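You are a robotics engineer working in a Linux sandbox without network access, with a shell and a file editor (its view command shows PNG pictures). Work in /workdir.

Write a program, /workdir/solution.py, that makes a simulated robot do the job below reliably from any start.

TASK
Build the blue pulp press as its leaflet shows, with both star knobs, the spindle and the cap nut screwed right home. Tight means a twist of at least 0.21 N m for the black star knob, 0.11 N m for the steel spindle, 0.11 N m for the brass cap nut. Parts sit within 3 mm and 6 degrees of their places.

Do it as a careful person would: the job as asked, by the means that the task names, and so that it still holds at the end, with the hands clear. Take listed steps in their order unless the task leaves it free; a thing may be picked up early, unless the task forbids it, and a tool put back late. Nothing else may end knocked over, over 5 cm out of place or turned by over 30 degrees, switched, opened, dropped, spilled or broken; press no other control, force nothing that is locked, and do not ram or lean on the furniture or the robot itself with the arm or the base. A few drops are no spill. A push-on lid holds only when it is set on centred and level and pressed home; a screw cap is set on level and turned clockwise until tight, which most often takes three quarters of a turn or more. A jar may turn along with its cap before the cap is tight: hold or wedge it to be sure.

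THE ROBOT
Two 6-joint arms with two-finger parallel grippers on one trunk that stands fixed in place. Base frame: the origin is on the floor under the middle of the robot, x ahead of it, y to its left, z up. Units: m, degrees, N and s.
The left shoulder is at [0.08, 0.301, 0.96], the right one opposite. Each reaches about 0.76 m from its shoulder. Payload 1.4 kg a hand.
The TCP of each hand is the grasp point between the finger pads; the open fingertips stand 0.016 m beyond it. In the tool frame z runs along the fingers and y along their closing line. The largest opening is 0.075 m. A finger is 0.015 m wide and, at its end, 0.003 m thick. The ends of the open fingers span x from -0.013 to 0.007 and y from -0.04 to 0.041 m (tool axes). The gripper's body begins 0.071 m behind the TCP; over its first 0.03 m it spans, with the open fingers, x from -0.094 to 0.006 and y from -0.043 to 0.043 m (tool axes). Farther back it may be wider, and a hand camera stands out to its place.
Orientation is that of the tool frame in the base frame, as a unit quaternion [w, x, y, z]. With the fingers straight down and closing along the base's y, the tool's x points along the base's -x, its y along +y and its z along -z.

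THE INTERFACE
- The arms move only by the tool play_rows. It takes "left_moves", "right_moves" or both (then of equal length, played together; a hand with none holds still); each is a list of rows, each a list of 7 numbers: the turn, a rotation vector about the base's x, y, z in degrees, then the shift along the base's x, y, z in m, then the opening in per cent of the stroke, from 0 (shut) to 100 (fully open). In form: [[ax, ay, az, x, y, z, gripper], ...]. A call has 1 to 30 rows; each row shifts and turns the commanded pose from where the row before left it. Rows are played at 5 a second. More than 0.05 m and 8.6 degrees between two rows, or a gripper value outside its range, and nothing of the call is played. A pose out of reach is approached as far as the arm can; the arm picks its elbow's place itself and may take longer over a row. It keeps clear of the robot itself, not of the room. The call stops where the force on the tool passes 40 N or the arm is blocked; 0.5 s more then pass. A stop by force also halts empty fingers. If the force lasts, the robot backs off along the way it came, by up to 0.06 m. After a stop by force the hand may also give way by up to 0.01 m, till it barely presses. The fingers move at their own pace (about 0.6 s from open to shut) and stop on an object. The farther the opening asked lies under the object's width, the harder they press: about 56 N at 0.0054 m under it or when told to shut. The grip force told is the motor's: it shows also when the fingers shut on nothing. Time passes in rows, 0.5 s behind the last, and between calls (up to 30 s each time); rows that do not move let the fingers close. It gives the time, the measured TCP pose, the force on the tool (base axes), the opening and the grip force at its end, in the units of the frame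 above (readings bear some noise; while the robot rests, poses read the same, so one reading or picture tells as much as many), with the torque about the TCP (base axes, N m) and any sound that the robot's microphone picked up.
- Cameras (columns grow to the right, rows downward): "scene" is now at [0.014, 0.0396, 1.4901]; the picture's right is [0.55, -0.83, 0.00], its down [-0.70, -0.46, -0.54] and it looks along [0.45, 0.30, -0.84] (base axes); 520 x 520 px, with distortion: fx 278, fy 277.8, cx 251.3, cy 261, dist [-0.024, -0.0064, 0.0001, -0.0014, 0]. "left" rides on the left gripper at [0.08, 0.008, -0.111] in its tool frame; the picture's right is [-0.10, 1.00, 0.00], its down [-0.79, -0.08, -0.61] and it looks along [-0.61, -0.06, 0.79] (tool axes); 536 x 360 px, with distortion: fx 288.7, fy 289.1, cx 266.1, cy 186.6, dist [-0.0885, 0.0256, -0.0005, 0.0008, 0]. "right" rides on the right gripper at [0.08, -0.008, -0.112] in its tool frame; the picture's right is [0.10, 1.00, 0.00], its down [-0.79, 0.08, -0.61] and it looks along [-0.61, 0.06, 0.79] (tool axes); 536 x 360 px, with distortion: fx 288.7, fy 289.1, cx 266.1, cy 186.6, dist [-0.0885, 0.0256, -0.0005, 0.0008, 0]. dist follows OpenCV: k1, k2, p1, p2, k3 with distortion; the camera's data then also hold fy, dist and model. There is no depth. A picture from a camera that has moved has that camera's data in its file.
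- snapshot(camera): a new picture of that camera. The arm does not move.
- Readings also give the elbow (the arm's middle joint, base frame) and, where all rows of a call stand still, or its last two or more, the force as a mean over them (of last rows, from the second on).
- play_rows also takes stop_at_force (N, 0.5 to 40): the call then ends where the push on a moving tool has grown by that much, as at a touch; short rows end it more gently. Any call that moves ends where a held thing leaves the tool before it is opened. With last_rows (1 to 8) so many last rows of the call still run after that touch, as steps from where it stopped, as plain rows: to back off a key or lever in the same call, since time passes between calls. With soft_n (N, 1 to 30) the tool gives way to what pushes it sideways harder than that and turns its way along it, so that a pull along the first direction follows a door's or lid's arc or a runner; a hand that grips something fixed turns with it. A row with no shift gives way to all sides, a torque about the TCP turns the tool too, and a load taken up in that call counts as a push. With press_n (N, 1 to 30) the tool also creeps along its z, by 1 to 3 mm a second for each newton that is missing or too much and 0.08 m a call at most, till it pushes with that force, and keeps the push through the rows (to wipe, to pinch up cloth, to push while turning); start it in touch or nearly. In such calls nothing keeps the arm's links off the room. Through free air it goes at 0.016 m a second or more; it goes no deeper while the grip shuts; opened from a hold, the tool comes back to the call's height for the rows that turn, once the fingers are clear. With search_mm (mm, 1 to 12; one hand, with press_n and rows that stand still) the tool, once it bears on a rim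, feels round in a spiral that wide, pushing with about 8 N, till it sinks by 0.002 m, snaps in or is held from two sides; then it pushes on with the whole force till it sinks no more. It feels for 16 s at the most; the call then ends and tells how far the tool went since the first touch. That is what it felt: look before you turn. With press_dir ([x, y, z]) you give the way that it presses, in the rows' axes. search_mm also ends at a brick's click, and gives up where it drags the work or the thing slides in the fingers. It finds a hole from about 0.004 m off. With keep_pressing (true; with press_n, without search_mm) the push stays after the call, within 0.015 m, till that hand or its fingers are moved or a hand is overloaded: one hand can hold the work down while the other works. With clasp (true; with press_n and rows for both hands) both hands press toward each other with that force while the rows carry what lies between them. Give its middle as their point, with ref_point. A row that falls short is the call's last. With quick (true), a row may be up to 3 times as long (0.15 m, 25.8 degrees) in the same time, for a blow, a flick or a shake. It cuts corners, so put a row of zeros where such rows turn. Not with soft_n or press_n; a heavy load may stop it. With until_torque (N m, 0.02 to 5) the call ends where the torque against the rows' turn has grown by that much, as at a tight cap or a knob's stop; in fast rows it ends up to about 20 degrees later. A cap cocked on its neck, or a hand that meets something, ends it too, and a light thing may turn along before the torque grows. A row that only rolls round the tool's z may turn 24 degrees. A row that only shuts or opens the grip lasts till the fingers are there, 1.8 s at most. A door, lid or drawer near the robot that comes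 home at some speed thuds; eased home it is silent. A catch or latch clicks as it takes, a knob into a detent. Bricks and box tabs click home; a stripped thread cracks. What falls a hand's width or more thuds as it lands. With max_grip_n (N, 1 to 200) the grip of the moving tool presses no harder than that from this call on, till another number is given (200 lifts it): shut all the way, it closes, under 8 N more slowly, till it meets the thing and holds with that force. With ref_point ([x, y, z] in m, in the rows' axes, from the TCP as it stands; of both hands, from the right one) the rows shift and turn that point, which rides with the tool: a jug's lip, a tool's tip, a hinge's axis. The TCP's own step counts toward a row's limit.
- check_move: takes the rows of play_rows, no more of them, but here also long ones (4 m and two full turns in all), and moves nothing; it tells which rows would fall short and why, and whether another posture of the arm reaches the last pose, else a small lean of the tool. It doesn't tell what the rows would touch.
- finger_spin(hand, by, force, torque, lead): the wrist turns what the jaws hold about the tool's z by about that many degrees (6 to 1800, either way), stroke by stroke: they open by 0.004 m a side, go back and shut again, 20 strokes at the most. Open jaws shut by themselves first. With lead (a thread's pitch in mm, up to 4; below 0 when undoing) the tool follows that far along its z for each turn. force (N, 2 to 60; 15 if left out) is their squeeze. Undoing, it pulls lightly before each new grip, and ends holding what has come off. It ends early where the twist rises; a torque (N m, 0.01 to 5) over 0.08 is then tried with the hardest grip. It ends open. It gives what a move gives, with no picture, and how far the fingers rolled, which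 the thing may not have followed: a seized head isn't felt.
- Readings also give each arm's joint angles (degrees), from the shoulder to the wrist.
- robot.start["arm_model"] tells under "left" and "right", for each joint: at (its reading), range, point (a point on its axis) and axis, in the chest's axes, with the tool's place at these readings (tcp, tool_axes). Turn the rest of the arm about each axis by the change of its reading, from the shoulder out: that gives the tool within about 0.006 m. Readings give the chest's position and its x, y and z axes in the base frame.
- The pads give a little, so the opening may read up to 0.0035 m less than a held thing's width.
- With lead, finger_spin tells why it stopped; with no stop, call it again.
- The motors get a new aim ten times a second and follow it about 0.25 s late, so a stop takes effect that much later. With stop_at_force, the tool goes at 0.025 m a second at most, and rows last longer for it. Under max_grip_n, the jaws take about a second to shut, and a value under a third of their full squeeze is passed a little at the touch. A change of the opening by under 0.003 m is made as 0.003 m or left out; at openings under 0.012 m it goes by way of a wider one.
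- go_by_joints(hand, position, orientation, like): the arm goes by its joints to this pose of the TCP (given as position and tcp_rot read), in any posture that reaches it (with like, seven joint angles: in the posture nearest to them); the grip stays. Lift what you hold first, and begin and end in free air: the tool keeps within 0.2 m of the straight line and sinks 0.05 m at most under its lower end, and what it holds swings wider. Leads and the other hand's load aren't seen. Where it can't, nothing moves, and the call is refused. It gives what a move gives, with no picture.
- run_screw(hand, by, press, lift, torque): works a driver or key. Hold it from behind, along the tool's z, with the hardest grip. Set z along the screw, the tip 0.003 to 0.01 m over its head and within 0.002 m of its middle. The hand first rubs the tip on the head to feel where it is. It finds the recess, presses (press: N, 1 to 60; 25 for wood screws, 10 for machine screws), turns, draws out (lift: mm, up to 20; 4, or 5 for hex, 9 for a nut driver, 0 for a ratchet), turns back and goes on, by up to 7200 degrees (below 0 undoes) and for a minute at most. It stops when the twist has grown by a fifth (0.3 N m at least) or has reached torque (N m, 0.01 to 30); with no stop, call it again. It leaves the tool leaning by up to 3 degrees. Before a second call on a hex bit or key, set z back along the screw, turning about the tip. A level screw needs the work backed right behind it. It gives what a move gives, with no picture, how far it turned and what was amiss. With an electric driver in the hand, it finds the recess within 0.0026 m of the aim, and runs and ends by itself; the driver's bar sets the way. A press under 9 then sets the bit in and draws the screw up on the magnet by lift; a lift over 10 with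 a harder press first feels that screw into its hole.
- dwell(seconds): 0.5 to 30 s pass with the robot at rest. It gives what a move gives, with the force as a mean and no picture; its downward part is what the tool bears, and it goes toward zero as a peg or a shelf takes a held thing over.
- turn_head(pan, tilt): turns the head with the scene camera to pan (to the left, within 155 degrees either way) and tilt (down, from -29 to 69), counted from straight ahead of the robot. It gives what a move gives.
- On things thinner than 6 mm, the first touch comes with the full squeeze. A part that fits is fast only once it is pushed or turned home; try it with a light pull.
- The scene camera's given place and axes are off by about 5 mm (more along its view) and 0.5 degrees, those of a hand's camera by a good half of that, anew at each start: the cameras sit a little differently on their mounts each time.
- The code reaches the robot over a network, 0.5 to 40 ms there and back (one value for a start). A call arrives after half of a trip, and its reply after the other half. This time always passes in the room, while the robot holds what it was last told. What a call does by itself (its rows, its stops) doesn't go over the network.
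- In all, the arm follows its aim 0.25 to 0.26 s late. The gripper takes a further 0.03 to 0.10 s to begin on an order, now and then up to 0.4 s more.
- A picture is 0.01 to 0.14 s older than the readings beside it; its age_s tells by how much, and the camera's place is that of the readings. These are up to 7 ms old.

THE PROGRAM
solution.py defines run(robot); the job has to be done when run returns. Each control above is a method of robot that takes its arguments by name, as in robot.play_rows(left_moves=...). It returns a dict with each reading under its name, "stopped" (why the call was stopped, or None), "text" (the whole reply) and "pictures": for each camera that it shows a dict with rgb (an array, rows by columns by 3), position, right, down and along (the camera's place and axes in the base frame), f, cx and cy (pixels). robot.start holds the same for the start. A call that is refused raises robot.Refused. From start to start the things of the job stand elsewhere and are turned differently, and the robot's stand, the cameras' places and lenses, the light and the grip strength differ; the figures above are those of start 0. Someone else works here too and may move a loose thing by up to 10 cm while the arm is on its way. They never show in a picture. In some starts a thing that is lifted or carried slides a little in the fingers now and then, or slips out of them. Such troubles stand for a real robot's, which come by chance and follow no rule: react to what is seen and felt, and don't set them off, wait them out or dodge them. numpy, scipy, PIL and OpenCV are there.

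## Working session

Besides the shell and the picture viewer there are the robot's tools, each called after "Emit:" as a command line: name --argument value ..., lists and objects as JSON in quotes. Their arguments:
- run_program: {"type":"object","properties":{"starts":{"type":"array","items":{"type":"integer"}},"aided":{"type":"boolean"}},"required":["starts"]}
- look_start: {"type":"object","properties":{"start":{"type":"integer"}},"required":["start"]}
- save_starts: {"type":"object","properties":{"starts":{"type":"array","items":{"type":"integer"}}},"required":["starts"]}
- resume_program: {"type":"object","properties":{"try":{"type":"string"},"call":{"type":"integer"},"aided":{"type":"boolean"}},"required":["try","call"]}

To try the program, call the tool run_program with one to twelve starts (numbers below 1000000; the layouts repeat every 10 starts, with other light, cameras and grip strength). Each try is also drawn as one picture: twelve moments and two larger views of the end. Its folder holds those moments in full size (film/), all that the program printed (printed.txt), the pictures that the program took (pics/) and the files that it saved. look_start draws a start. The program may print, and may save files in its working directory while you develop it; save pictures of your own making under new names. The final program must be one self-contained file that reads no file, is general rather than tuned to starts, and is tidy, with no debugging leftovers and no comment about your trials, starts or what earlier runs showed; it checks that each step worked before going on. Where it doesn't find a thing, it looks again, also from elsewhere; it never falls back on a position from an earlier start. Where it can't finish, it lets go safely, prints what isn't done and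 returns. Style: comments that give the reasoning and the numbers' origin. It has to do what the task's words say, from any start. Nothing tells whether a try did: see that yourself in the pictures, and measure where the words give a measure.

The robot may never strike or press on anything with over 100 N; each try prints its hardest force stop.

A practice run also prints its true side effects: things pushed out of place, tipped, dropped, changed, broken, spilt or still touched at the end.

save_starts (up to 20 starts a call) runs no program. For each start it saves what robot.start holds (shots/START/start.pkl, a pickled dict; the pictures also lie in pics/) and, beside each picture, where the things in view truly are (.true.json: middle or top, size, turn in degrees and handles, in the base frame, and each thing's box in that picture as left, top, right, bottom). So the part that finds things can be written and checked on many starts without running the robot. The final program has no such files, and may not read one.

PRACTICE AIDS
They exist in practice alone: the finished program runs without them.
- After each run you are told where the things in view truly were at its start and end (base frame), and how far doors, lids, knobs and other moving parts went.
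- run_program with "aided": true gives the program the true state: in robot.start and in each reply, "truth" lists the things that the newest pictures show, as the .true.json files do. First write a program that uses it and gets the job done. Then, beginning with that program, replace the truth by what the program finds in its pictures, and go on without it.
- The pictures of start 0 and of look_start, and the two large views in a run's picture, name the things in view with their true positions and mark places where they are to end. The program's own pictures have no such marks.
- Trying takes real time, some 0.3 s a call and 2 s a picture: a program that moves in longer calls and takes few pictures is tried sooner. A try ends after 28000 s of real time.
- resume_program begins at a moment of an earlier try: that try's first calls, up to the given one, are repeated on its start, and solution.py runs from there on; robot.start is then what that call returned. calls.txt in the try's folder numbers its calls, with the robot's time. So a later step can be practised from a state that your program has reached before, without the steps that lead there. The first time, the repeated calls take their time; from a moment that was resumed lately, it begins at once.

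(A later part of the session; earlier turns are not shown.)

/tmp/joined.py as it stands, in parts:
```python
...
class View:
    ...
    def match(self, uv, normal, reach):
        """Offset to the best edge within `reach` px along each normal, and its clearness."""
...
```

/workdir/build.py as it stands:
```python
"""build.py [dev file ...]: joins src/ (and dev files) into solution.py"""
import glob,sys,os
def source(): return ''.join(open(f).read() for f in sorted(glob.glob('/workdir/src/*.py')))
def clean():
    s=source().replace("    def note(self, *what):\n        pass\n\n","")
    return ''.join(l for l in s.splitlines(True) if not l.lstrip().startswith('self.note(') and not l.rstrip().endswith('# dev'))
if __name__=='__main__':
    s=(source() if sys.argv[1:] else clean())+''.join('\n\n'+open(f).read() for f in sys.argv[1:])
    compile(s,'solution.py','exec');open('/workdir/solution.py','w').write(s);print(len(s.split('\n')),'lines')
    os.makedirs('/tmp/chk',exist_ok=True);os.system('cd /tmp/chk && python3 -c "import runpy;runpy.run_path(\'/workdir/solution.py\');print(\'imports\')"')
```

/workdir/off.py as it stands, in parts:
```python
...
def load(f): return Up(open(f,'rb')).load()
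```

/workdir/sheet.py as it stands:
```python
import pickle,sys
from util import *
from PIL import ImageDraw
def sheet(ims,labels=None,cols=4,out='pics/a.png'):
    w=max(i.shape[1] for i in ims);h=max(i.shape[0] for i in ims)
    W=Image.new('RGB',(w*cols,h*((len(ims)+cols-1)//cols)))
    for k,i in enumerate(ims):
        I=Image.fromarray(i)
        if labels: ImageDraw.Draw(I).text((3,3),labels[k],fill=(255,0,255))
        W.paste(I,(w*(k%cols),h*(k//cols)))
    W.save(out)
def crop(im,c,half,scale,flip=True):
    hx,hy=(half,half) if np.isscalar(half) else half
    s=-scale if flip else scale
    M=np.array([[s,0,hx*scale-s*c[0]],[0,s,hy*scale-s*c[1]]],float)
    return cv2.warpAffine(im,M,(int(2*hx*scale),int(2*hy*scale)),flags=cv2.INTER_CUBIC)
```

```bash
cd /workdir; grep -c "! play_rows None" runs/02[68]_*/dev.txt; python3 - <<'E'
import re,glob,collections
import numpy as np
T=collections.defaultdict(list)
for f in sorted(glob.glob('/workdir/runs/02[4-8]_*/dev.txt')):
    n=0;last=-1
    for l in open(f):
        m=re.match(r'\[(\d+)\] (\w+) (.*)',l)
        if not m:continue
        c,k,rest=int(m[1]),m[2],m[3]
        if k=='plan':name=rest.split()[0];tilt=int(rest.split()[3]);n=0
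        if k=='depth':
            if c>last+1:n+=1
            last=c
        if k=='seat':T[name,tilt<0].append(n)
        if k=='mishap' and "won't go in" in rest:T[name,tilt<0].append(10)
for k in sorted(T):print(k,sorted(collections.Counter(T[k]).items()))
E
```

```text
runs/026_start80/dev.txt:1
runs/026_start81/dev.txt:1
runs/026_start82/dev.txt:0
runs/026_start83/dev.txt:0
runs/026_start84/dev.txt:0
runs/026_start85/dev.txt:0
runs/026_start86/dev.txt:1
runs/026_start87/dev.txt:0
runs/026_start88/dev.txt:1
runs/026_start89/dev.txt:0
runs/028_start130/dev.txt:0
runs/028_start131/dev.txt:2
runs/028_start132/dev.txt:2
runs/028_start133/dev.txt:0
runs/028_start134/dev.txt:0
runs/028_start135/dev.txt:7
runs/028_start136/dev.txt:0
runs/028_start137/dev.txt:0
runs/028_start138/dev.txt:0
runs/028_start139/dev.txt:0
('basket', False) [(1, 30)]
('cup', False) [(1, 25), (2, 2)]
('cup', True) [(1, 5), (10, 3)]
('disc', False) [(1, 28), (2, 1)]
('dish', False) [(1, 22), (2, 3), (3, 1), (8, 1), (10, 1)]
('dish', True) [(1, 3)]
('knob', False) [(1, 45), (2, 6), (4, 2)]
('knob', True) [(1, 2), (9, 1)]
('nut', False) [(1, 19), (2, 2), (3, 1), (4, 1)]
('pillar', False) [(1, 55), (2, 1), (4, 2), (6, 1)]
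('pillar', True) [(1, 1)]
('ram', False) [(1, 29), (2, 1)]
('spindle', False) [(1, 21), (2, 1)]
('spindle', True) [(4, 1), (9, 1)]
('wheel', False) [(1, 23), (2, 1)]
('yoke', False) [(1, 26), (3, 1)]
('yoke', True) [(1, 2)]
```

```bash
cd /workdir; cat > u4.py <<'E'
from off import *
run,lo,hi=sys.argv[1],int(sys.argv[2]),int(sys.argv[3])
C=load(f'runs/{run}/calls.pkl')['calls']
for i in range(lo-1,hi):
    n,k,r=C[i]
    if n=='snapshot':print(i+1,n);continue
    arm='left' if 'left_moves' in k or k.get('hand')=='left' else 'right'
    txt=[l[-100:] for l in r['text'].split('\n') if 'reach' in l or 'short' in l or 'limit' in l]
    rows=np.array(k.get(arm+'_moves',[[0]*7]))
    print(i+1,n,len(rows),np.round(r[arm+'_joint angles'],1),r[arm+'_grip_width'],np.round(r[arm+'_ft_force'],0),'sum',(rows.sum(0)[:6]*[1,1,1,1e3,1e3,1e3]).round(1),txt)
E
python3 u4.py 028_start135 1470 1501;python3 u4.py 028_start135 1600 1616; python3 u4.py 028_start132 785 812;grep -n "! play_rows None" runs/028_start13[12]/dev.txt
```

```text
1470 play_rows 1 [ 38.2  41.4   0.   56.3  56.  118.5  43.5] 0.0387 [-5. -5. -1.] sum [0. 0. 0. 0. 0. 0.] []
1471 play_rows 22 [ 24.4  41.    0.   55.2  56.1  57.3 -44.9] 0.0387 [-9. -2. -2.] sum [  1.6  -5.4  90.3  11.5 -11.1  12.6] []
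1472 play_rows 1 [ 24.4  41.4   0.   54.4  56.8  57.  -45.2] 0.0248 [-6. -2. -0.] sum [0. 0. 0. 0. 0. 0.] []
1473 play_rows 22 [ 38.3  40.4   0.   56.   55.1 118.3  43. ] 0.0248 [-5. -6. -1.] sum [ -3.9   2.2 -90.4 -11.5  11.1 -12.8] []
1474 play_rows 1 [ 38.2  40.4   0.   55.9  55.1 118.3  42.9] 0.0387 [ 0. -0. -1.] sum [0. 0. 0. 0. 0. 0.] []
1475 play_rows 21 [ 24.6  41.5   0.   53.9  56.8  57.5 -44.8] 0.0387 [-9. -3. -3.] sum [  1.6  -5.3  90.4  11.6 -10.5  13.4] []
1476 play_rows 1 [ 24.6  41.6   0.   53.7  57.1  57.3 -45.1] 0.0248 [-9. -3.  0.] sum [0. 0. 0. 0. 0. 0.] []
1477 play_rows 22 [ 38.2  40.4   0.   55.9  54.9 118.3  42.8] 0.0248 [-4. -4.  1.] sum [ -3.9   2.2 -90.5 -11.6  10.5 -13.6] []
1478 play_rows 1 [ 38.1  40.3   0.   55.9  54.9 118.3  42.8] 0.0387 [2. 2. 2.] sum [0. 0. 0. 0. 0. 0.] ["m can: row 1 (row 1: the arm can't take that pose from this posture; short by 0.0 m and 3.0 degrees)"]
1479 play_rows 21 [ 23.7  42.1   0.   53.8  57.   54.3 -45.1] 0.0387 [-8. -2. -2.] sum [  1.6  -5.3  90.4  11.5 -10.9  12.5] []
1480 play_rows 1 [ 23.6  42.3   0.   53.4  57.3  54.2 -45.4] 0.025 [-3. -0. -0.] sum [0. 0. 0. 0. 0. 0.] []
1481 play_rows 22 [ 38.3  37.1   0.   62.6  48.9 118.5  42.4] 0.025 [-5. -5. -0.] sum [ -3.9   2.1 -90.5 -11.5  10.9 -12.8] []
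1482 play_rows 1 [ 38.2  37.1   0.   62.5  48.8 118.6  42.4] 0.039 [2. 1. 1.] sum [0. 0. 0. 0. 0. 0.] []
1483 play_rows 21 [ 24.1  41.5   0.   54.6  56.1  54.9 -44.6] 0.039 [-8. -2. -3.] sum [ 1.3 -5.3 90.5  9.9 -8.6 13.3] []
1484 play_rows 2 [ 24.1  41.6   0.   54.5  56.1  54.8 -44.7] 0.039 [-8. -3. -2.] sum [0. 0. 0. 0. 0. 0.] []
1485 snapshot
1486 play_rows 3 [ 23.6  41.7   0.   54.   56.4  54.  -44.6] 0.039 [-5. -0. -1.] sum [ 1.5 -0.5 -1.4  2.2 -0.5  9.9] []
1487 play_rows 3 [ 23.7  41.7   0.   54.   56.4  54.  -45.1] 0.039 [1. 0. 1.] sum [-1.3 -0.9  1.   0.1 -2.  -4.5] []
1488 play_rows 3 [ 23.7  41.7   0.   54.1  56.4  54.7 -45. ] 0.039 [ 1. -0.  1.] sum [-1.   0.3 -0.7 -0.7 -1.5 -3.5] []
1489 play_rows 3 [ 23.8  41.7   0.   54.1  56.4  55.5 -45. ] 0.039 [ 1.  0. -0.] sum [-0.6 -0.3 -0.1  0.  -0.2 -1. ] []
1490 play_rows 1 [ 23.6  41.7   0.   54.   56.4  53.9 -45. ] 0.039 [-5.  1. -3.] sum [ 3.5  0.2  1.   1.9  3.7 11.2] []
1491 play_rows 1 [ 23.4  41.7   0.   54.   56.4  53.2 -45. ] 0.0248 [-3. -0.  0.] sum [0. 0. 0. 0. 0. 0.] []
1492 play_rows 21 [ 38.3  37.2   0.   62.   49.1 119.1  42.6] 0.0248 [-5. -6.  0.] sum [ -5.9   3.7 -90.5 -13.5   9.2 -25.5] []
1493 play_rows 1 [ 38.3  37.8   0.   62.   49.4 119.1  42.8] 0.0387 [-1. -2.  0.] sum [0. 0. 0. 0. 0. 0.] []
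1494 play_rows 21 [ 24.4  42.3   0.   53.1  57.3  55.6 -44.5] 0.0387 [-8. -2. -2.] sum [ 0.6 -5.2 90.5  9.2 -8.5 13.3] []
1495 play_rows 3 [ 23.4  42.2   0.   53.1  57.4  54.9 -44.2] 0.0387 [-4. -1. -1.] sum [ 1.4 -0.2 -1.8  5.1 -3.7  9.5] []
1496 play_rows 3 [ 23.4  42.3   0.   53.1  57.4  52.9 -45.4] 0.0387 [-2. -1. -1.] sum [ 1.   0.1  2.8 -5.5  5.2 -2.2] []
1497 play_rows 3 [ 23.6  42.3   0.   53.1  57.4  52.8 -46.1] 0.0387 [-2. -0. -2.] sum [ 0.1 -0.3  0.9 -1.2  2.1 -0.6] []
1498 play_rows 3 [ 23.7  42.3   0.   53.1  57.4  52.9 -46.1] 0.0387 [1. 0. 1.] sum [-1.2  0.2 -0.8 -0.3 -1.6 -3.4] []
1499 play_rows 1 [ 23.3  42.3   0.   51.7  57.6  51.  -46.1] 0.0387 [-7. -2. -2.] sum [ 3.1  0.   0.6  3.   1.7 11. ] []
1500 play_rows 1 [ 23.2  42.3   0.   51.6  57.8  50.5 -46.1] 0.0 [-7. -2. -2.] sum [0. 0. 0. 0. 0. 0.] []
1501 play_rows 1 [ 23.4  42.3   0.   51.6  57.8  50.5 -46.1] 0.012 [-0.  1.  0.] sum [0. 0. 0. 0. 0. 0.] []
1600 play_rows 1 [ 21.4  35.7   0.   69.8  40.2  50.7 -37.9] 0.039 [2. 1. 2.] sum [  5.2   3.1   2.2   2.7  -4.9 -10.8] []
1601 play_rows 1 [ 21.2  35.7   0.   70.   40.5  48.3 -37.8] 0.0253 [2. 1. 3.] sum [0. 0. 0. 0. 0. 0.] []
1602 play_rows 22 [ 37.4  30.5   0.   76.9  34.2 113.8  33. ] 0.0248 [-4. -3. -0.] sum [ -8.9   4.5 -76.7 -15.   11.5 -16.8] []
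1603 play_rows 1 [ 37.3  30.4   0.   76.9  34.1 113.7  32.8] 0.0387 [1. 0. 1.] sum [0. 0. 0. 0. 0. 0.] []
1604 play_rows 20 [ 25.2  37.    0.   63.2  47.8  59.9 -36.5] 0.0387 [-6. -2. -2.] sum [-3.5 -3.3 74.9  8.7 -4.9 13.6] []
1605 play_rows 1 [ 24.9  37.1   0.   63.1  47.8  59.8 -37. ] 0.0248 [-6. -2.  1.] sum [0. 0. 0. 0. 0. 0.] []
1606 play_rows 19 [ 37.3  30.3   0.   76.3  34.4 113.8  33.2] 0.025 [-4. -4. -0.] sum [  0.7   3.4 -75.   -8.7   4.9 -13.8] []
1607 play_rows 1 [ 37.2  30.2   0.   76.3  34.3 113.8  33.1] 0.039 [1. 0. 1.] sum [0. 0. 0. 0. 0. 0.] ["m can: row 1 (row 1: the arm can't take that pose from this posture; short by 0.0 m and 3.0 degrees)"]
1608 play_rows 20 [ 24.3  36.3   0.   65.1  46.1  56.9 -36.2] 0.039 [-7. -2. -2.] sum [-4.  -3.2 74.6  9.1 -5.4 13.7] []
1609 play_rows 3 [ 21.9  36.3   0.   66.9  43.7  49.4 -38. ] 0.039 [3. 1. 2.] sum [ 7.  -1.   2.8  0.2 -0.4  9.2] []
1610 play_rows 3 [ 22.2  36.2   0.   69.7  41.   50.6 -38.4] 0.039 [7. 2. 0.] sum [-1.7 -3.  -0.4  1.6 -0.6  0.4] []
1611 play_rows 3 [ 22.6  35.1   0.   70.8  39.2  52.7 -38.4] 0.039 [7. 2. 1.] sum [-1.1 -1.9 -0.7  1.3  2.   3.1] []
1612 play_rows 3 [ 23.5  34.2   0.   70.7  39.3  54.4 -38.3] 0.039 [6. 0. 0.] sum [-0.9  0.  -1.2 -4.1  1.3  5.9] []
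1613 play_rows 2 [ 20.5  34.3   0.   72.2  36.8  46.2 -38.4] 0.039 [3. 1. 2.] sum [ 8.2  2.9  3.7  4.6 -2.9 -9.1] []
1614 play_rows 1 [ 20.4  34.3   0.   72.7  36.3  44.1 -38.3] 0.0243 [ 1. -0.  1.] sum [0. 0. 0. 0. 0. 0.] []
1615 play_rows 22 [ 37.1  27.4   0.   82.3  27.1 113.7  32.2] 0.0243 [-4. -4.  1.] sum [-10.4   6.  -78.  -12.6   6.  -23.3] []
1616 play_rows 1 [ 37.1  28.1   0.   82.3  29.2 113.7  32.8] 0.0393 [-4. -3. -1.] sum [0. 0. 0. 0. 0. 0.] []
785 play_rows 13 [30.8 35.3  0.  80.  13.6 86.9 -6.9] 0.0325 [-5.  2.  2.] sum [  1.5   4.9 -49.8  -0.3   8.4 -27.9] []
786 play_rows 1 [30.9 35.2  0.  79.8 13.7 87.  -6.9] 0.0455 [ 1.  0. -0.] sum [0. 0. 0. 0. 0. 0.] ["m can: row 1 (row 1: the arm can't take that pose from this posture; short by 0.0 m and 4.0 degrees)"]
787 play_rows 12 [ 39.2  43.4   0.   66.7  27.9 126.2  34. ] 0.0455 [-3.  5. -1.] sum [ -4.8  -0.2  46.7   2.2 -11.3  12. ] []
788 play_rows 3 [ 41.1  43.4   0.   69.7  22.8 130.4  32.8] 0.0455 [ 6. -6.  1.] sum [ 1.1 -5.7 -0.2 -2.4 -4.  17.7] []
789 play_rows 3 [ 42.   40.8   0.   73.6  22.8 130.2  32.8] 0.0455 [ 5. -4.  2.] sum [  0.9   3.8  -2.2 -22.3  -0.6 -12. ] []
790 play_rows 3 [ 41.2  40.2   0.   76.4  16.5 128.4  31.4] 0.0458 [ 4. -4.  1.] sum [-5.4 -4.6 -1.4 22.1 -8.6  8.4] []
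791 play_rows 3 [ 39.9  39.    0.   76.9  13.3 125.9  29. ] 0.0458 [ 5. -4. -0.] sum [-2.7 -3.9 -1.6 13.  -0.6 33.6] []
792 play_rows 1 [ 41.6  39.1   0.   80.9   6.7 131.2  27. ] 0.0455 [ 3. -3. -1.] sum [  6.1  -2.5   3.7  -8.2   7.5 -24. ] []
793 play_rows 1 [ 41.6  39.1   0.   81.2   6.  133.5  26.3] 0.0322 [ 4. -3.  3.] sum [0. 0. 0. 0. 0. 0.] []
794 play_rows 5 [ 38.4  39.9   0.   75.   16.6 121.2  24.1] 0.0322 [-3.  3. -1.] sum [  3.6  15.3  -8.   -7.3  12.1 -36.2] []
795 play_rows 3 [ 36.9  37.9   0.   78.   13.1 114.5  17.3] 0.0322 [ 7. -4.  2.] sum [-0.8 -1.7 -7.9  1.3  0.7 17.5] []
796 play_rows 3 [ 35.4  35.9   0.   82.1   8.3 107.2  10.2] 0.0322 [ 7. -6.  2.] sum [ 0.2 -0.5 -7.9  0.6  1.3  2.3] []
797 play_rows 3 [33.6 35.   0.  84.   6.2 99.4  3.7] 0.0318 [ 3. -3.  5.] sum [  1.3   1.5  -7.9  -0.5   1.9 -19.5] []
798 play_rows 3 [31.9 34.5  0.  85.   5.  91.7 -2.5] 0.0318 [ 3. -2.  5.] sum [ 0.  -0.1 -7.9  0.8  1.1 -0. ] []
799 play_rows 3 [30.2 34.4  0.  85.2  4.8 84.1 -8.6] 0.0318 [ 3. -3.  2.] sum [ 0.  -0.2 -7.9  1.   0.9 -0. ] []
800 play_rows 3 [ 28.5  34.6   0.   85.5   4.5  76.5 -14.5] 0.0318 [-2. -0. -0.] sum [ 0.  -0.2 -7.9  1.2  0.8 -0.1] []
801 play_rows 3 [ 26.8  35.9   0.   83.    7.4  68.9 -21.1] 0.0318 [-3. -1. -0.] sum [ 0.  -0.2 -7.9  1.3  0.6 -0.1] []
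802 play_rows 3 [ 25.4  37.9   0.   79.2  12.1  62.1 -28.1] 0.0318 [-3.  0.  0.] sum [ 0.  -0.2 -7.9  1.4  0.4 -0.2] []
803 play_rows 3 [ 24.2  40.9   0.   73.   19.5  55.8 -36. ] 0.0318 [-5. -1.  0.] sum [ 0.1 -0.3 -8.   1.4  0.3 -0.4] []
804 play_rows 3 [ 23.1  45.    0.   65.1  28.8  50.  -45. ] 0.0318 [-6. -0.  0.] sum [ 0.1 -0.3 -8.   1.3  0.2 -0.6] []
805 play_rows 2 [ 22.4  40.7   0.   76.4  14.1  47.4 -41.1] 0.0318 [ 6. -1.  2.] sum [ -8.6  -6.9   1.3   1.8 -13.7  26.7] []
806 play_rows 1 [ 22.5  40.7   0.   76.9  13.3  47.4 -41. ] 0.0458 [ 4. -1.  0.] sum [0. 0. 0. 0. 0. 0.] []
807 play_rows 24 [ 38.8  43.7   0.   66.7  28.3 125.6  34.2] 0.0458 [-6.  6. -1.] sum [  0.1  11.1  88.6  -4.8   2.8 -16.4] []
808 play_rows 3 [ 41.4  42.4   0.   71.1  21.7 129.7  31.3] 0.0458 [ 5. -5.  0.] sum [ 1.2 -6.9 -2.1 -6.6 -8.9 28.9] []
809 play_rows 3 [ 41.6  41.2   0.   74.9  17.  129.9  31.4] 0.0462 [ 6. -4.  2.] sum [ -2.1   0.1  -1.9  -6.3 -11.5 -14.3] []
810 play_rows 3 [ 41.5  39.8   0.   77.2  16.2 128.4  31.6] 0.0458 [ 4. -5.  3.] sum [  0.6   3.4  -0.1  -7.6  11.9 -13.4] []
811 play_rows 3 [ 40.1  39.6   0.   77.9  11.7 126.5  28.6] 0.0462 [ 3. -2. -1.] sum [ -4.2  -6.7  -2.1  27.7 -10.5  25.7] []
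812 play_rows 1 [ 41.8  39.8   0.   81.8   4.9 131.6  26.4] 0.0458 [ 4. -3. -0.] sum [ 5.3 -3.8  3.9 -7.3  8.8 -7.8] []
runs/028_start131/dev.txt:348:   ! play_rows None [] None [([-0.02, 0.03, 0.04], [1.2, 0.0, 0.1])]
runs/028_start131/dev.txt:523:   ! play_rows None [] None [([0.0, 0.0, 0.02], [0.8, -0.2, 0.1])]
runs/028_start132/dev.txt:315:   ! play_rows None [] None [([-0.03, 0.01, 0.02], [2.4, -1.0, -0.2])]
runs/028_start132/dev.txt:324:   ! play_rows None [] None [([0.02, -0.03, 0.03], [0.7, 0.5, -0.1])]
```

```bash
cd /workdir && ls && wc -l src/* && cat src/50_arm.py
```

```text
F.pkl
G.pkl
a1.py
a2.py
a3.py
a4.py
a5.py
a6.py
a7.py
a8.py
a9.py
b1.py
b2.py
b3.py
b4.py
b5.py
build.py
c1.py
c2.py
c3.py
c4.py
c5.py
c6.py
cams.pkl
cams2.pkl
cl.py
d1.py
d2.py
d3.py
d4.py
d5.py
d6.py
d7.py
d8.py
d9.py
dev
ds
dsu.py
e.py
e1.py
e2.py
e3.py
e4.py
e5.py
e6.py
e7.py
e8.py
e9.py
ed.py
exp
fs1.py
h1.py
hm.py
k1.py
k2.py
k3.py
kin.py
lay.py
lay2.py
lay3.py
lays.pkl
lint.py
m1.py
m2.py
m3.py
m4.py
m5.py
m6.py
m7.py
m8.py
m9.py
mk_lay.py
mock.py
off.py
old
p1.py
p2.py
p3.py
pics
plot.py
q1.py
q2.py
q3.py
q4.py
q5.py
q6.py
q7.py
q8.py
q9.py
r1.py
resume.txt
rk.py
rk10.py
rk11.py
rk2.py
rk3.py
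rk4.py
rk5.py
rk6.py
rk7.py
rk8.py
rk9.py
runs
s1.py
s2.py
s3.py
s4.py
s5.py
s6.py
s7.py
s8.py
sh.py
sh2.py
sheet.py
shots
sl.py
solution.py
sp.pkl
sp2.pkl
sp9.py
spd.py
src
start0
tab.py
tab2.py
tb1.py
tb2.py
tb3.py
tb4.py
u1.py
u2.py
u3.py
u4.py
util.py
v.py
v2.py
v3.py
v4.py
v5.py
   345 src/10_shapes.py
    89 src/20_parts.py
   149 src/30_kinematics.py
   175 src/40_vision.py
   226 src/45_search.py
   239 src/50_arm.py
   190 src/60_room.py
   412 src/70_survey.py
   320 src/75_planning.py
   394 src/80_handling.py
    86 src/85_screwing.py
   178 src/90_run.py
  2803 total


# ----------------------------------------------------------------------- moving an arm

class Mishap(Exception):
    """A step went wrong in a way that a fresh attempt may put right."""


class Halted(Mishap):
    """The robot has ended a move early."""


class Lost(Mishap):
    """A thing has to be looked for before the next attempt."""

    def __init__(self, thing, why):
        super().__init__(why)
        self.thing = thing


class Arm:
    """One arm, driven joint by joint.

    The robot follows rows of tool poses, but its errors belong to the joints: each reads a
    fixed angle wrong (`offset`) and trails its aim by its friction, and the whole arm sits a
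    little askew on the trunk (`stand`). So all motion is planned in true joint angles, and
    the aim leads each moving joint by the lag that it will have.
    """

    PLAY = np.array([0.18, 0.06, 0, 0.03, 0.09, 0.07])      # a link trails its motor by this
    SCATTER = np.array([0.04, 0.1, 0.1, 0.35, 0.25, 0.2])   # of a joint's smallest moves

    def __init__(self, robot, name):
        self.robot, self.name, self.side = robot, name, SIDES[name]
        self.offset, self.held, self.gripped = np.zeros(6), None, 0
        self.stand = self.usual_stand = np.eye(4)
        self.learnt = np.zeros((2, 6))      # lag beyond the usual, going down and going up
        self.way, self.reading, self.trail = np.ones(6), 0, 0
        self.read(robot.start)
        self.aim, self.asked = self.reading, WIDEST
        self.mount = inverse(self.hand.T) @ camera_pose(robot.start["pictures"][name])

    def read(self, reply):
        w, x, y, z = reply[self.name + "_tcp_rot"]
        T = pose(Rotation.from_quat([x, y, z, w]).as_matrix(), reply[self.name + "_position"])
        before, self.reading = self.reading, joints_for(self.side, T)
        self.trail = np.clip(self.trail + self.reading - before, -self.PLAY, self.PLAY)
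        self.posture = reply[self.name + "_joint angles"]
        self.opening = max(reply[self.name + "_grip_width"], 0)
        self.twist = reply[self.name + "_moment"][2]    # against a clockwise turn, from above
        self.renew()

    def renew(self):
        """A new frame for the hand, so that earlier pictures keep theirs."""
        self.q = self.reading + self.offset - self.trail
        self.hand = Frame(self.pose(self.q))
        if self.held:
            self.held.parent = self.hand

    def believe(self):
        """Keeps, for the moves near here, what a picture has shown of the hand's pose."""
        self.stand = self.hand.T @ inverse(tool_pose(self.side, self.q))

    def pose(self, q):
        return self.stand @ tool_pose(self.side, q)

    def joints(self, T):
        return joints_for(self.side, inverse(self.stand) @ T)

    def balls(self, q, *riders):
        centres, radii = arm_balls(self.side, q, *riders)
        return carried(self.stand, centres), radii

    def leeway(self, q):
        return leeway(q - self.offset)

    def lead(self, q, way, push=np.zeros(6)):
        """Degrees by which the aim must lead joints that move `way` (1, -1, or 0 to rest in
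        the middle of their friction). The shoulder's friction grows with the reach. `push`
        is a twist and a force to bear on the work, besides the weight of what is held."""
        T = self.pose(q)
        reach = norm((T[:3, 3] - shoulder(self.side))[:2])
        friction = np.array([0.45, 0.3 + 2.4 * reach, 1.0, 0.8, 0.85, 0.8])
        if self.held:
            weight = np.array([0, 0, PARTS[self.held.name].weight])
            lever = carried(T @ self.held.local, self.held.shape.centre) - T[:3, 3]
            push = push + np.r_[np.cross(lever, weight), weight]
        effort = jacobian(self.side, q).T @ np.r_[push[:3], np.degrees(push[3:])] / STIFFNESS
        learnt = self.learnt.mean(0) + way * (self.learnt[1] - self.learnt[0]) / 2
        return way * (friction + self.PLAY) + learnt + effort

    def play(self, aims, rest=0, **options):
        """Sends aims (joint angles as read) as rows, split to stay within a row's limits."""
        grip, rows = 100 * self.asked / WIDEST, []
        aims = attainable(np.reshape(aims, (-1, 6)))
        poses = tool_pose(self.side, np.array([self.aim, *aims]))
        for step in gap(poses[:-1], poses[1:]) if len(aims) else ():
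            n = 1 + int(max(norm(step[:3]) / 8.55, norm(step[3:]) / 0.049))
            rows += [[*(step / n), grip]] * n
        rows += [[0] * 6 + [grip]] * rest
        calls = -(-len(rows) // 30)
        for i in range(calls):
            part = rows[i * len(rows) // calls:(i + 1) * len(rows) // calls]
            try:
                reply = self.robot.play_rows(**{self.name + "_moves": part}, **options)
            except self.robot.Refused as refusal:
                self.rebase()
                raise Halted(f"the {self.name} arm refused a move: {refusal}")
            self.read(reply)
            fell_short = len(aims) and "out of reach" in reply["text"]
            if reply["stopped"] or fell_short or "leant on" in reply["text"]:
                self.rebase()
                raise Halted(f"the {self.name} arm {reply['stopped'] or 'was hindered'}")
        if len(aims):
            self.aim = aims[-1]

    def rebase(self):
        """Rows count from the robot's own aim, which isn't known after a call that ended early,
        and drifts by some mm over many calls. A move by the joints, to where the arm is
        anyway, sets it anew."""
        self.aim = attainable(self.reading + self.lead(self.q, np.zeros(6)))
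        T = tool_pose(self.side, self.aim)
        x, y, z, w = Rotation.from_matrix(T[:3, :3]).as_quat()
        try:
            self.read(self.robot.go_by_joints(hand=self.name, position=T[:3, 3].tolist(),
                                              orientation=[w, x, y, z], like=list(self.posture)))
        except self.robot.Refused:
            self.aim = self.reading

    def aims_along(self, path, push=np.zeros(6)):
        """The aims for a path of true angles. Friction holds a joint best that has under 0.1
        degrees to go in all, if its aim leaves it in peace."""
        aims, reached, way = [], self.q, np.zeros(6)
        for q in path:
            moves = np.abs(q - reached) > np.where((q - reached) * way > 0, 0, 0.1)
            way = np.where(moves, np.sign(q - reached), way)
            reached = np.where(moves, q, reached)
            aims.append(np.where(way, reached - self.offset, self.reading)
                        + self.lead(q, way, push))
        self.way = way
        return aims

    def paced(self, corners, pace):
        """Rows through the corners that start and end gently. At a pace of 1 the fastest
        row takes the hand 35 mm or turns a joint 7 degrees."""
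        Q = np.array([self.q, *corners])
        steps = np.diff(Q, axis=0)
        travel = [norm(jacobian(self.side, q + d / 2)[3:] @ d) for q, d in zip(Q, steps)]
        cost = np.maximum(np.array(travel) / 0.035, np.abs(steps).max(1) / 7) / pace + 1e-6
        run = np.r_[0, np.cumsum(cost)]
        rows = np.arange(4 + int(run[-1])) + 0.5
        done = np.cumsum(np.minimum(np.minimum(rows / 3, rows[::-1] / 4), 1))
        return np.stack([np.interp(run[-1] * done / done[-1], run, q) for q in Q.T], 1)

    def move(self, corners, pace=1.0, free=True, rest=3, push=np.zeros(6)):
        """Moves through joint angles. In free air, what is left over teaches the lags."""
        path = self.paced(corners, pace)
        lately = path[-1] - (path[-5] if len(path) > 4 else self.q)
        self.play(self.aims_along(path, push), rest)
        if free:
            self.learn(path[-1], lately * self.way > 0.4, 0.5)

    def relax(self):
        """Puts the aims in the middle of the joints' friction, where nothing creeps."""
        self.play([self.reading + self.lead(self.q, np.zeros(6))])

    def learn(self, goal, joints, gain):
        miss = np.clip(goal - self.q, -1, 1) * joints
        self.learnt[(self.way > 0).astype(int), np.arange(6)] += gain * miss
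        self.learnt = self.learnt.clip(-1.5, 1.5)

    def trim(self, goal, slack, point=np.zeros(3), tries=12):
        """Nudges the tool's `point` to within `slack` (a twist) of its place at the pose
        `goal`. A joint sticks and then jumps, so only those move whose gain outweighs their
        scatter (which grows by a fifth of the step), and from rest they are first aimed a
        little short. Returns what is left, in units of the slack."""
        subsets = np.array(list(itertools.product((False, True), repeat=6)))
        way, short = np.zeros(6), np.zeros(6)
        for tried in range(tries + 1):
            here = self.hand.T @ shift(*point)
            miss = gap(here, goal @ shift(*point)) / slack
            if np.abs(miss).max() < 1 or tried == tries:
                break
            J = jacobian(self.side, self.q, here[:3, 3]) / slack[:, None]
            lever, Js = norm(J.T), J * subsets[:, None]
            Jt = np.swapaxes(Js, 1, 2)
            moves = np.linalg.solve(Jt @ Js + np.diag((0.2 * lever) ** 2),
                                    Jt @ miss[:, None])[..., 0]
            cost = (norm(moves @ J.T - miss) ** 2
                    + norm(lever * np.hypot(subsets * self.SCATTER, 0.2 * moves)) ** 2)
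            step = moves[1 + cost[1:].argmin()]
            going_on, way = np.sign(step) == way, np.sign(step)
            rested = self.reading + self.lead(self.q, 0.75 * way) + 0.7 * step
            creep = self.aim + way * np.maximum(0.8 * np.abs(step), 0.06 + short)
            before = self.q
            self.play([np.where(going_on & (way != 0), creep, rested)], 2)
            short = np.where((self.q - before) * way < 0.05, 0.08, 0)
        self.relax()
        return np.abs(miss).max()

    def sunk(self, q, depth, point):
        """The angles q with the shoulder moved so far that the tool's `point` is lower."""
        rate = jacobian(self.side, q, carried(self.pose(q), point))[5, 1]
        return q - [0, depth / rate, 0, 0, 0, 0]

    def sink(self, depth, point):
        """The last millimetres down are left to the shoulder, while friction holds the other
        joints: that way nothing jumps aside."""
        self.move([self.sunk(self.q, depth, point)], 0.05, free=False)

    def line(self, goal):
        """Joint angles along a straight line from here to a tool pose."""
        twist = gap(self.hand.T, goal)
        n = 2 + int(max(norm(twist[3:]) / 0.01, norm(twist[:3]) / 4))
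        return self.joints(nudged(self.hand.T, np.outer(np.linspace(0, 1, n)[1:], twist)))

    def rise(self, height, pace=0.3):
        """Straight up, as far as the joints allow."""
        path = self.line(shift(z=height) @ self.hand.T)
        path = path[np.cumprod(self.leeway(path) > -2) > 0]
        if len(path):
            self.move(path, pace, free=False)

    def grip(self, opening, force=200):
        self.asked = min(opening, WIDEST)
        self.play([], 1, max_grip_n=force)

    def riders(self, opening=None):
        """Balls for the fingers and for what they hold, in the tool's frame."""
        balls = finger_balls(self.opening if opening is None else opening)
        if self.held:
            skin = carried(self.held.local, self.held.shape.skin)
            balls = np.r_[balls, np.c_[skin, np.zeros(len(skin))]]
        return balls


def camera_pose(picture):
    axes = np.array([picture["right"], picture["down"], picture["along"]]).T
    return squared(pose(axes, picture["position"]))
```

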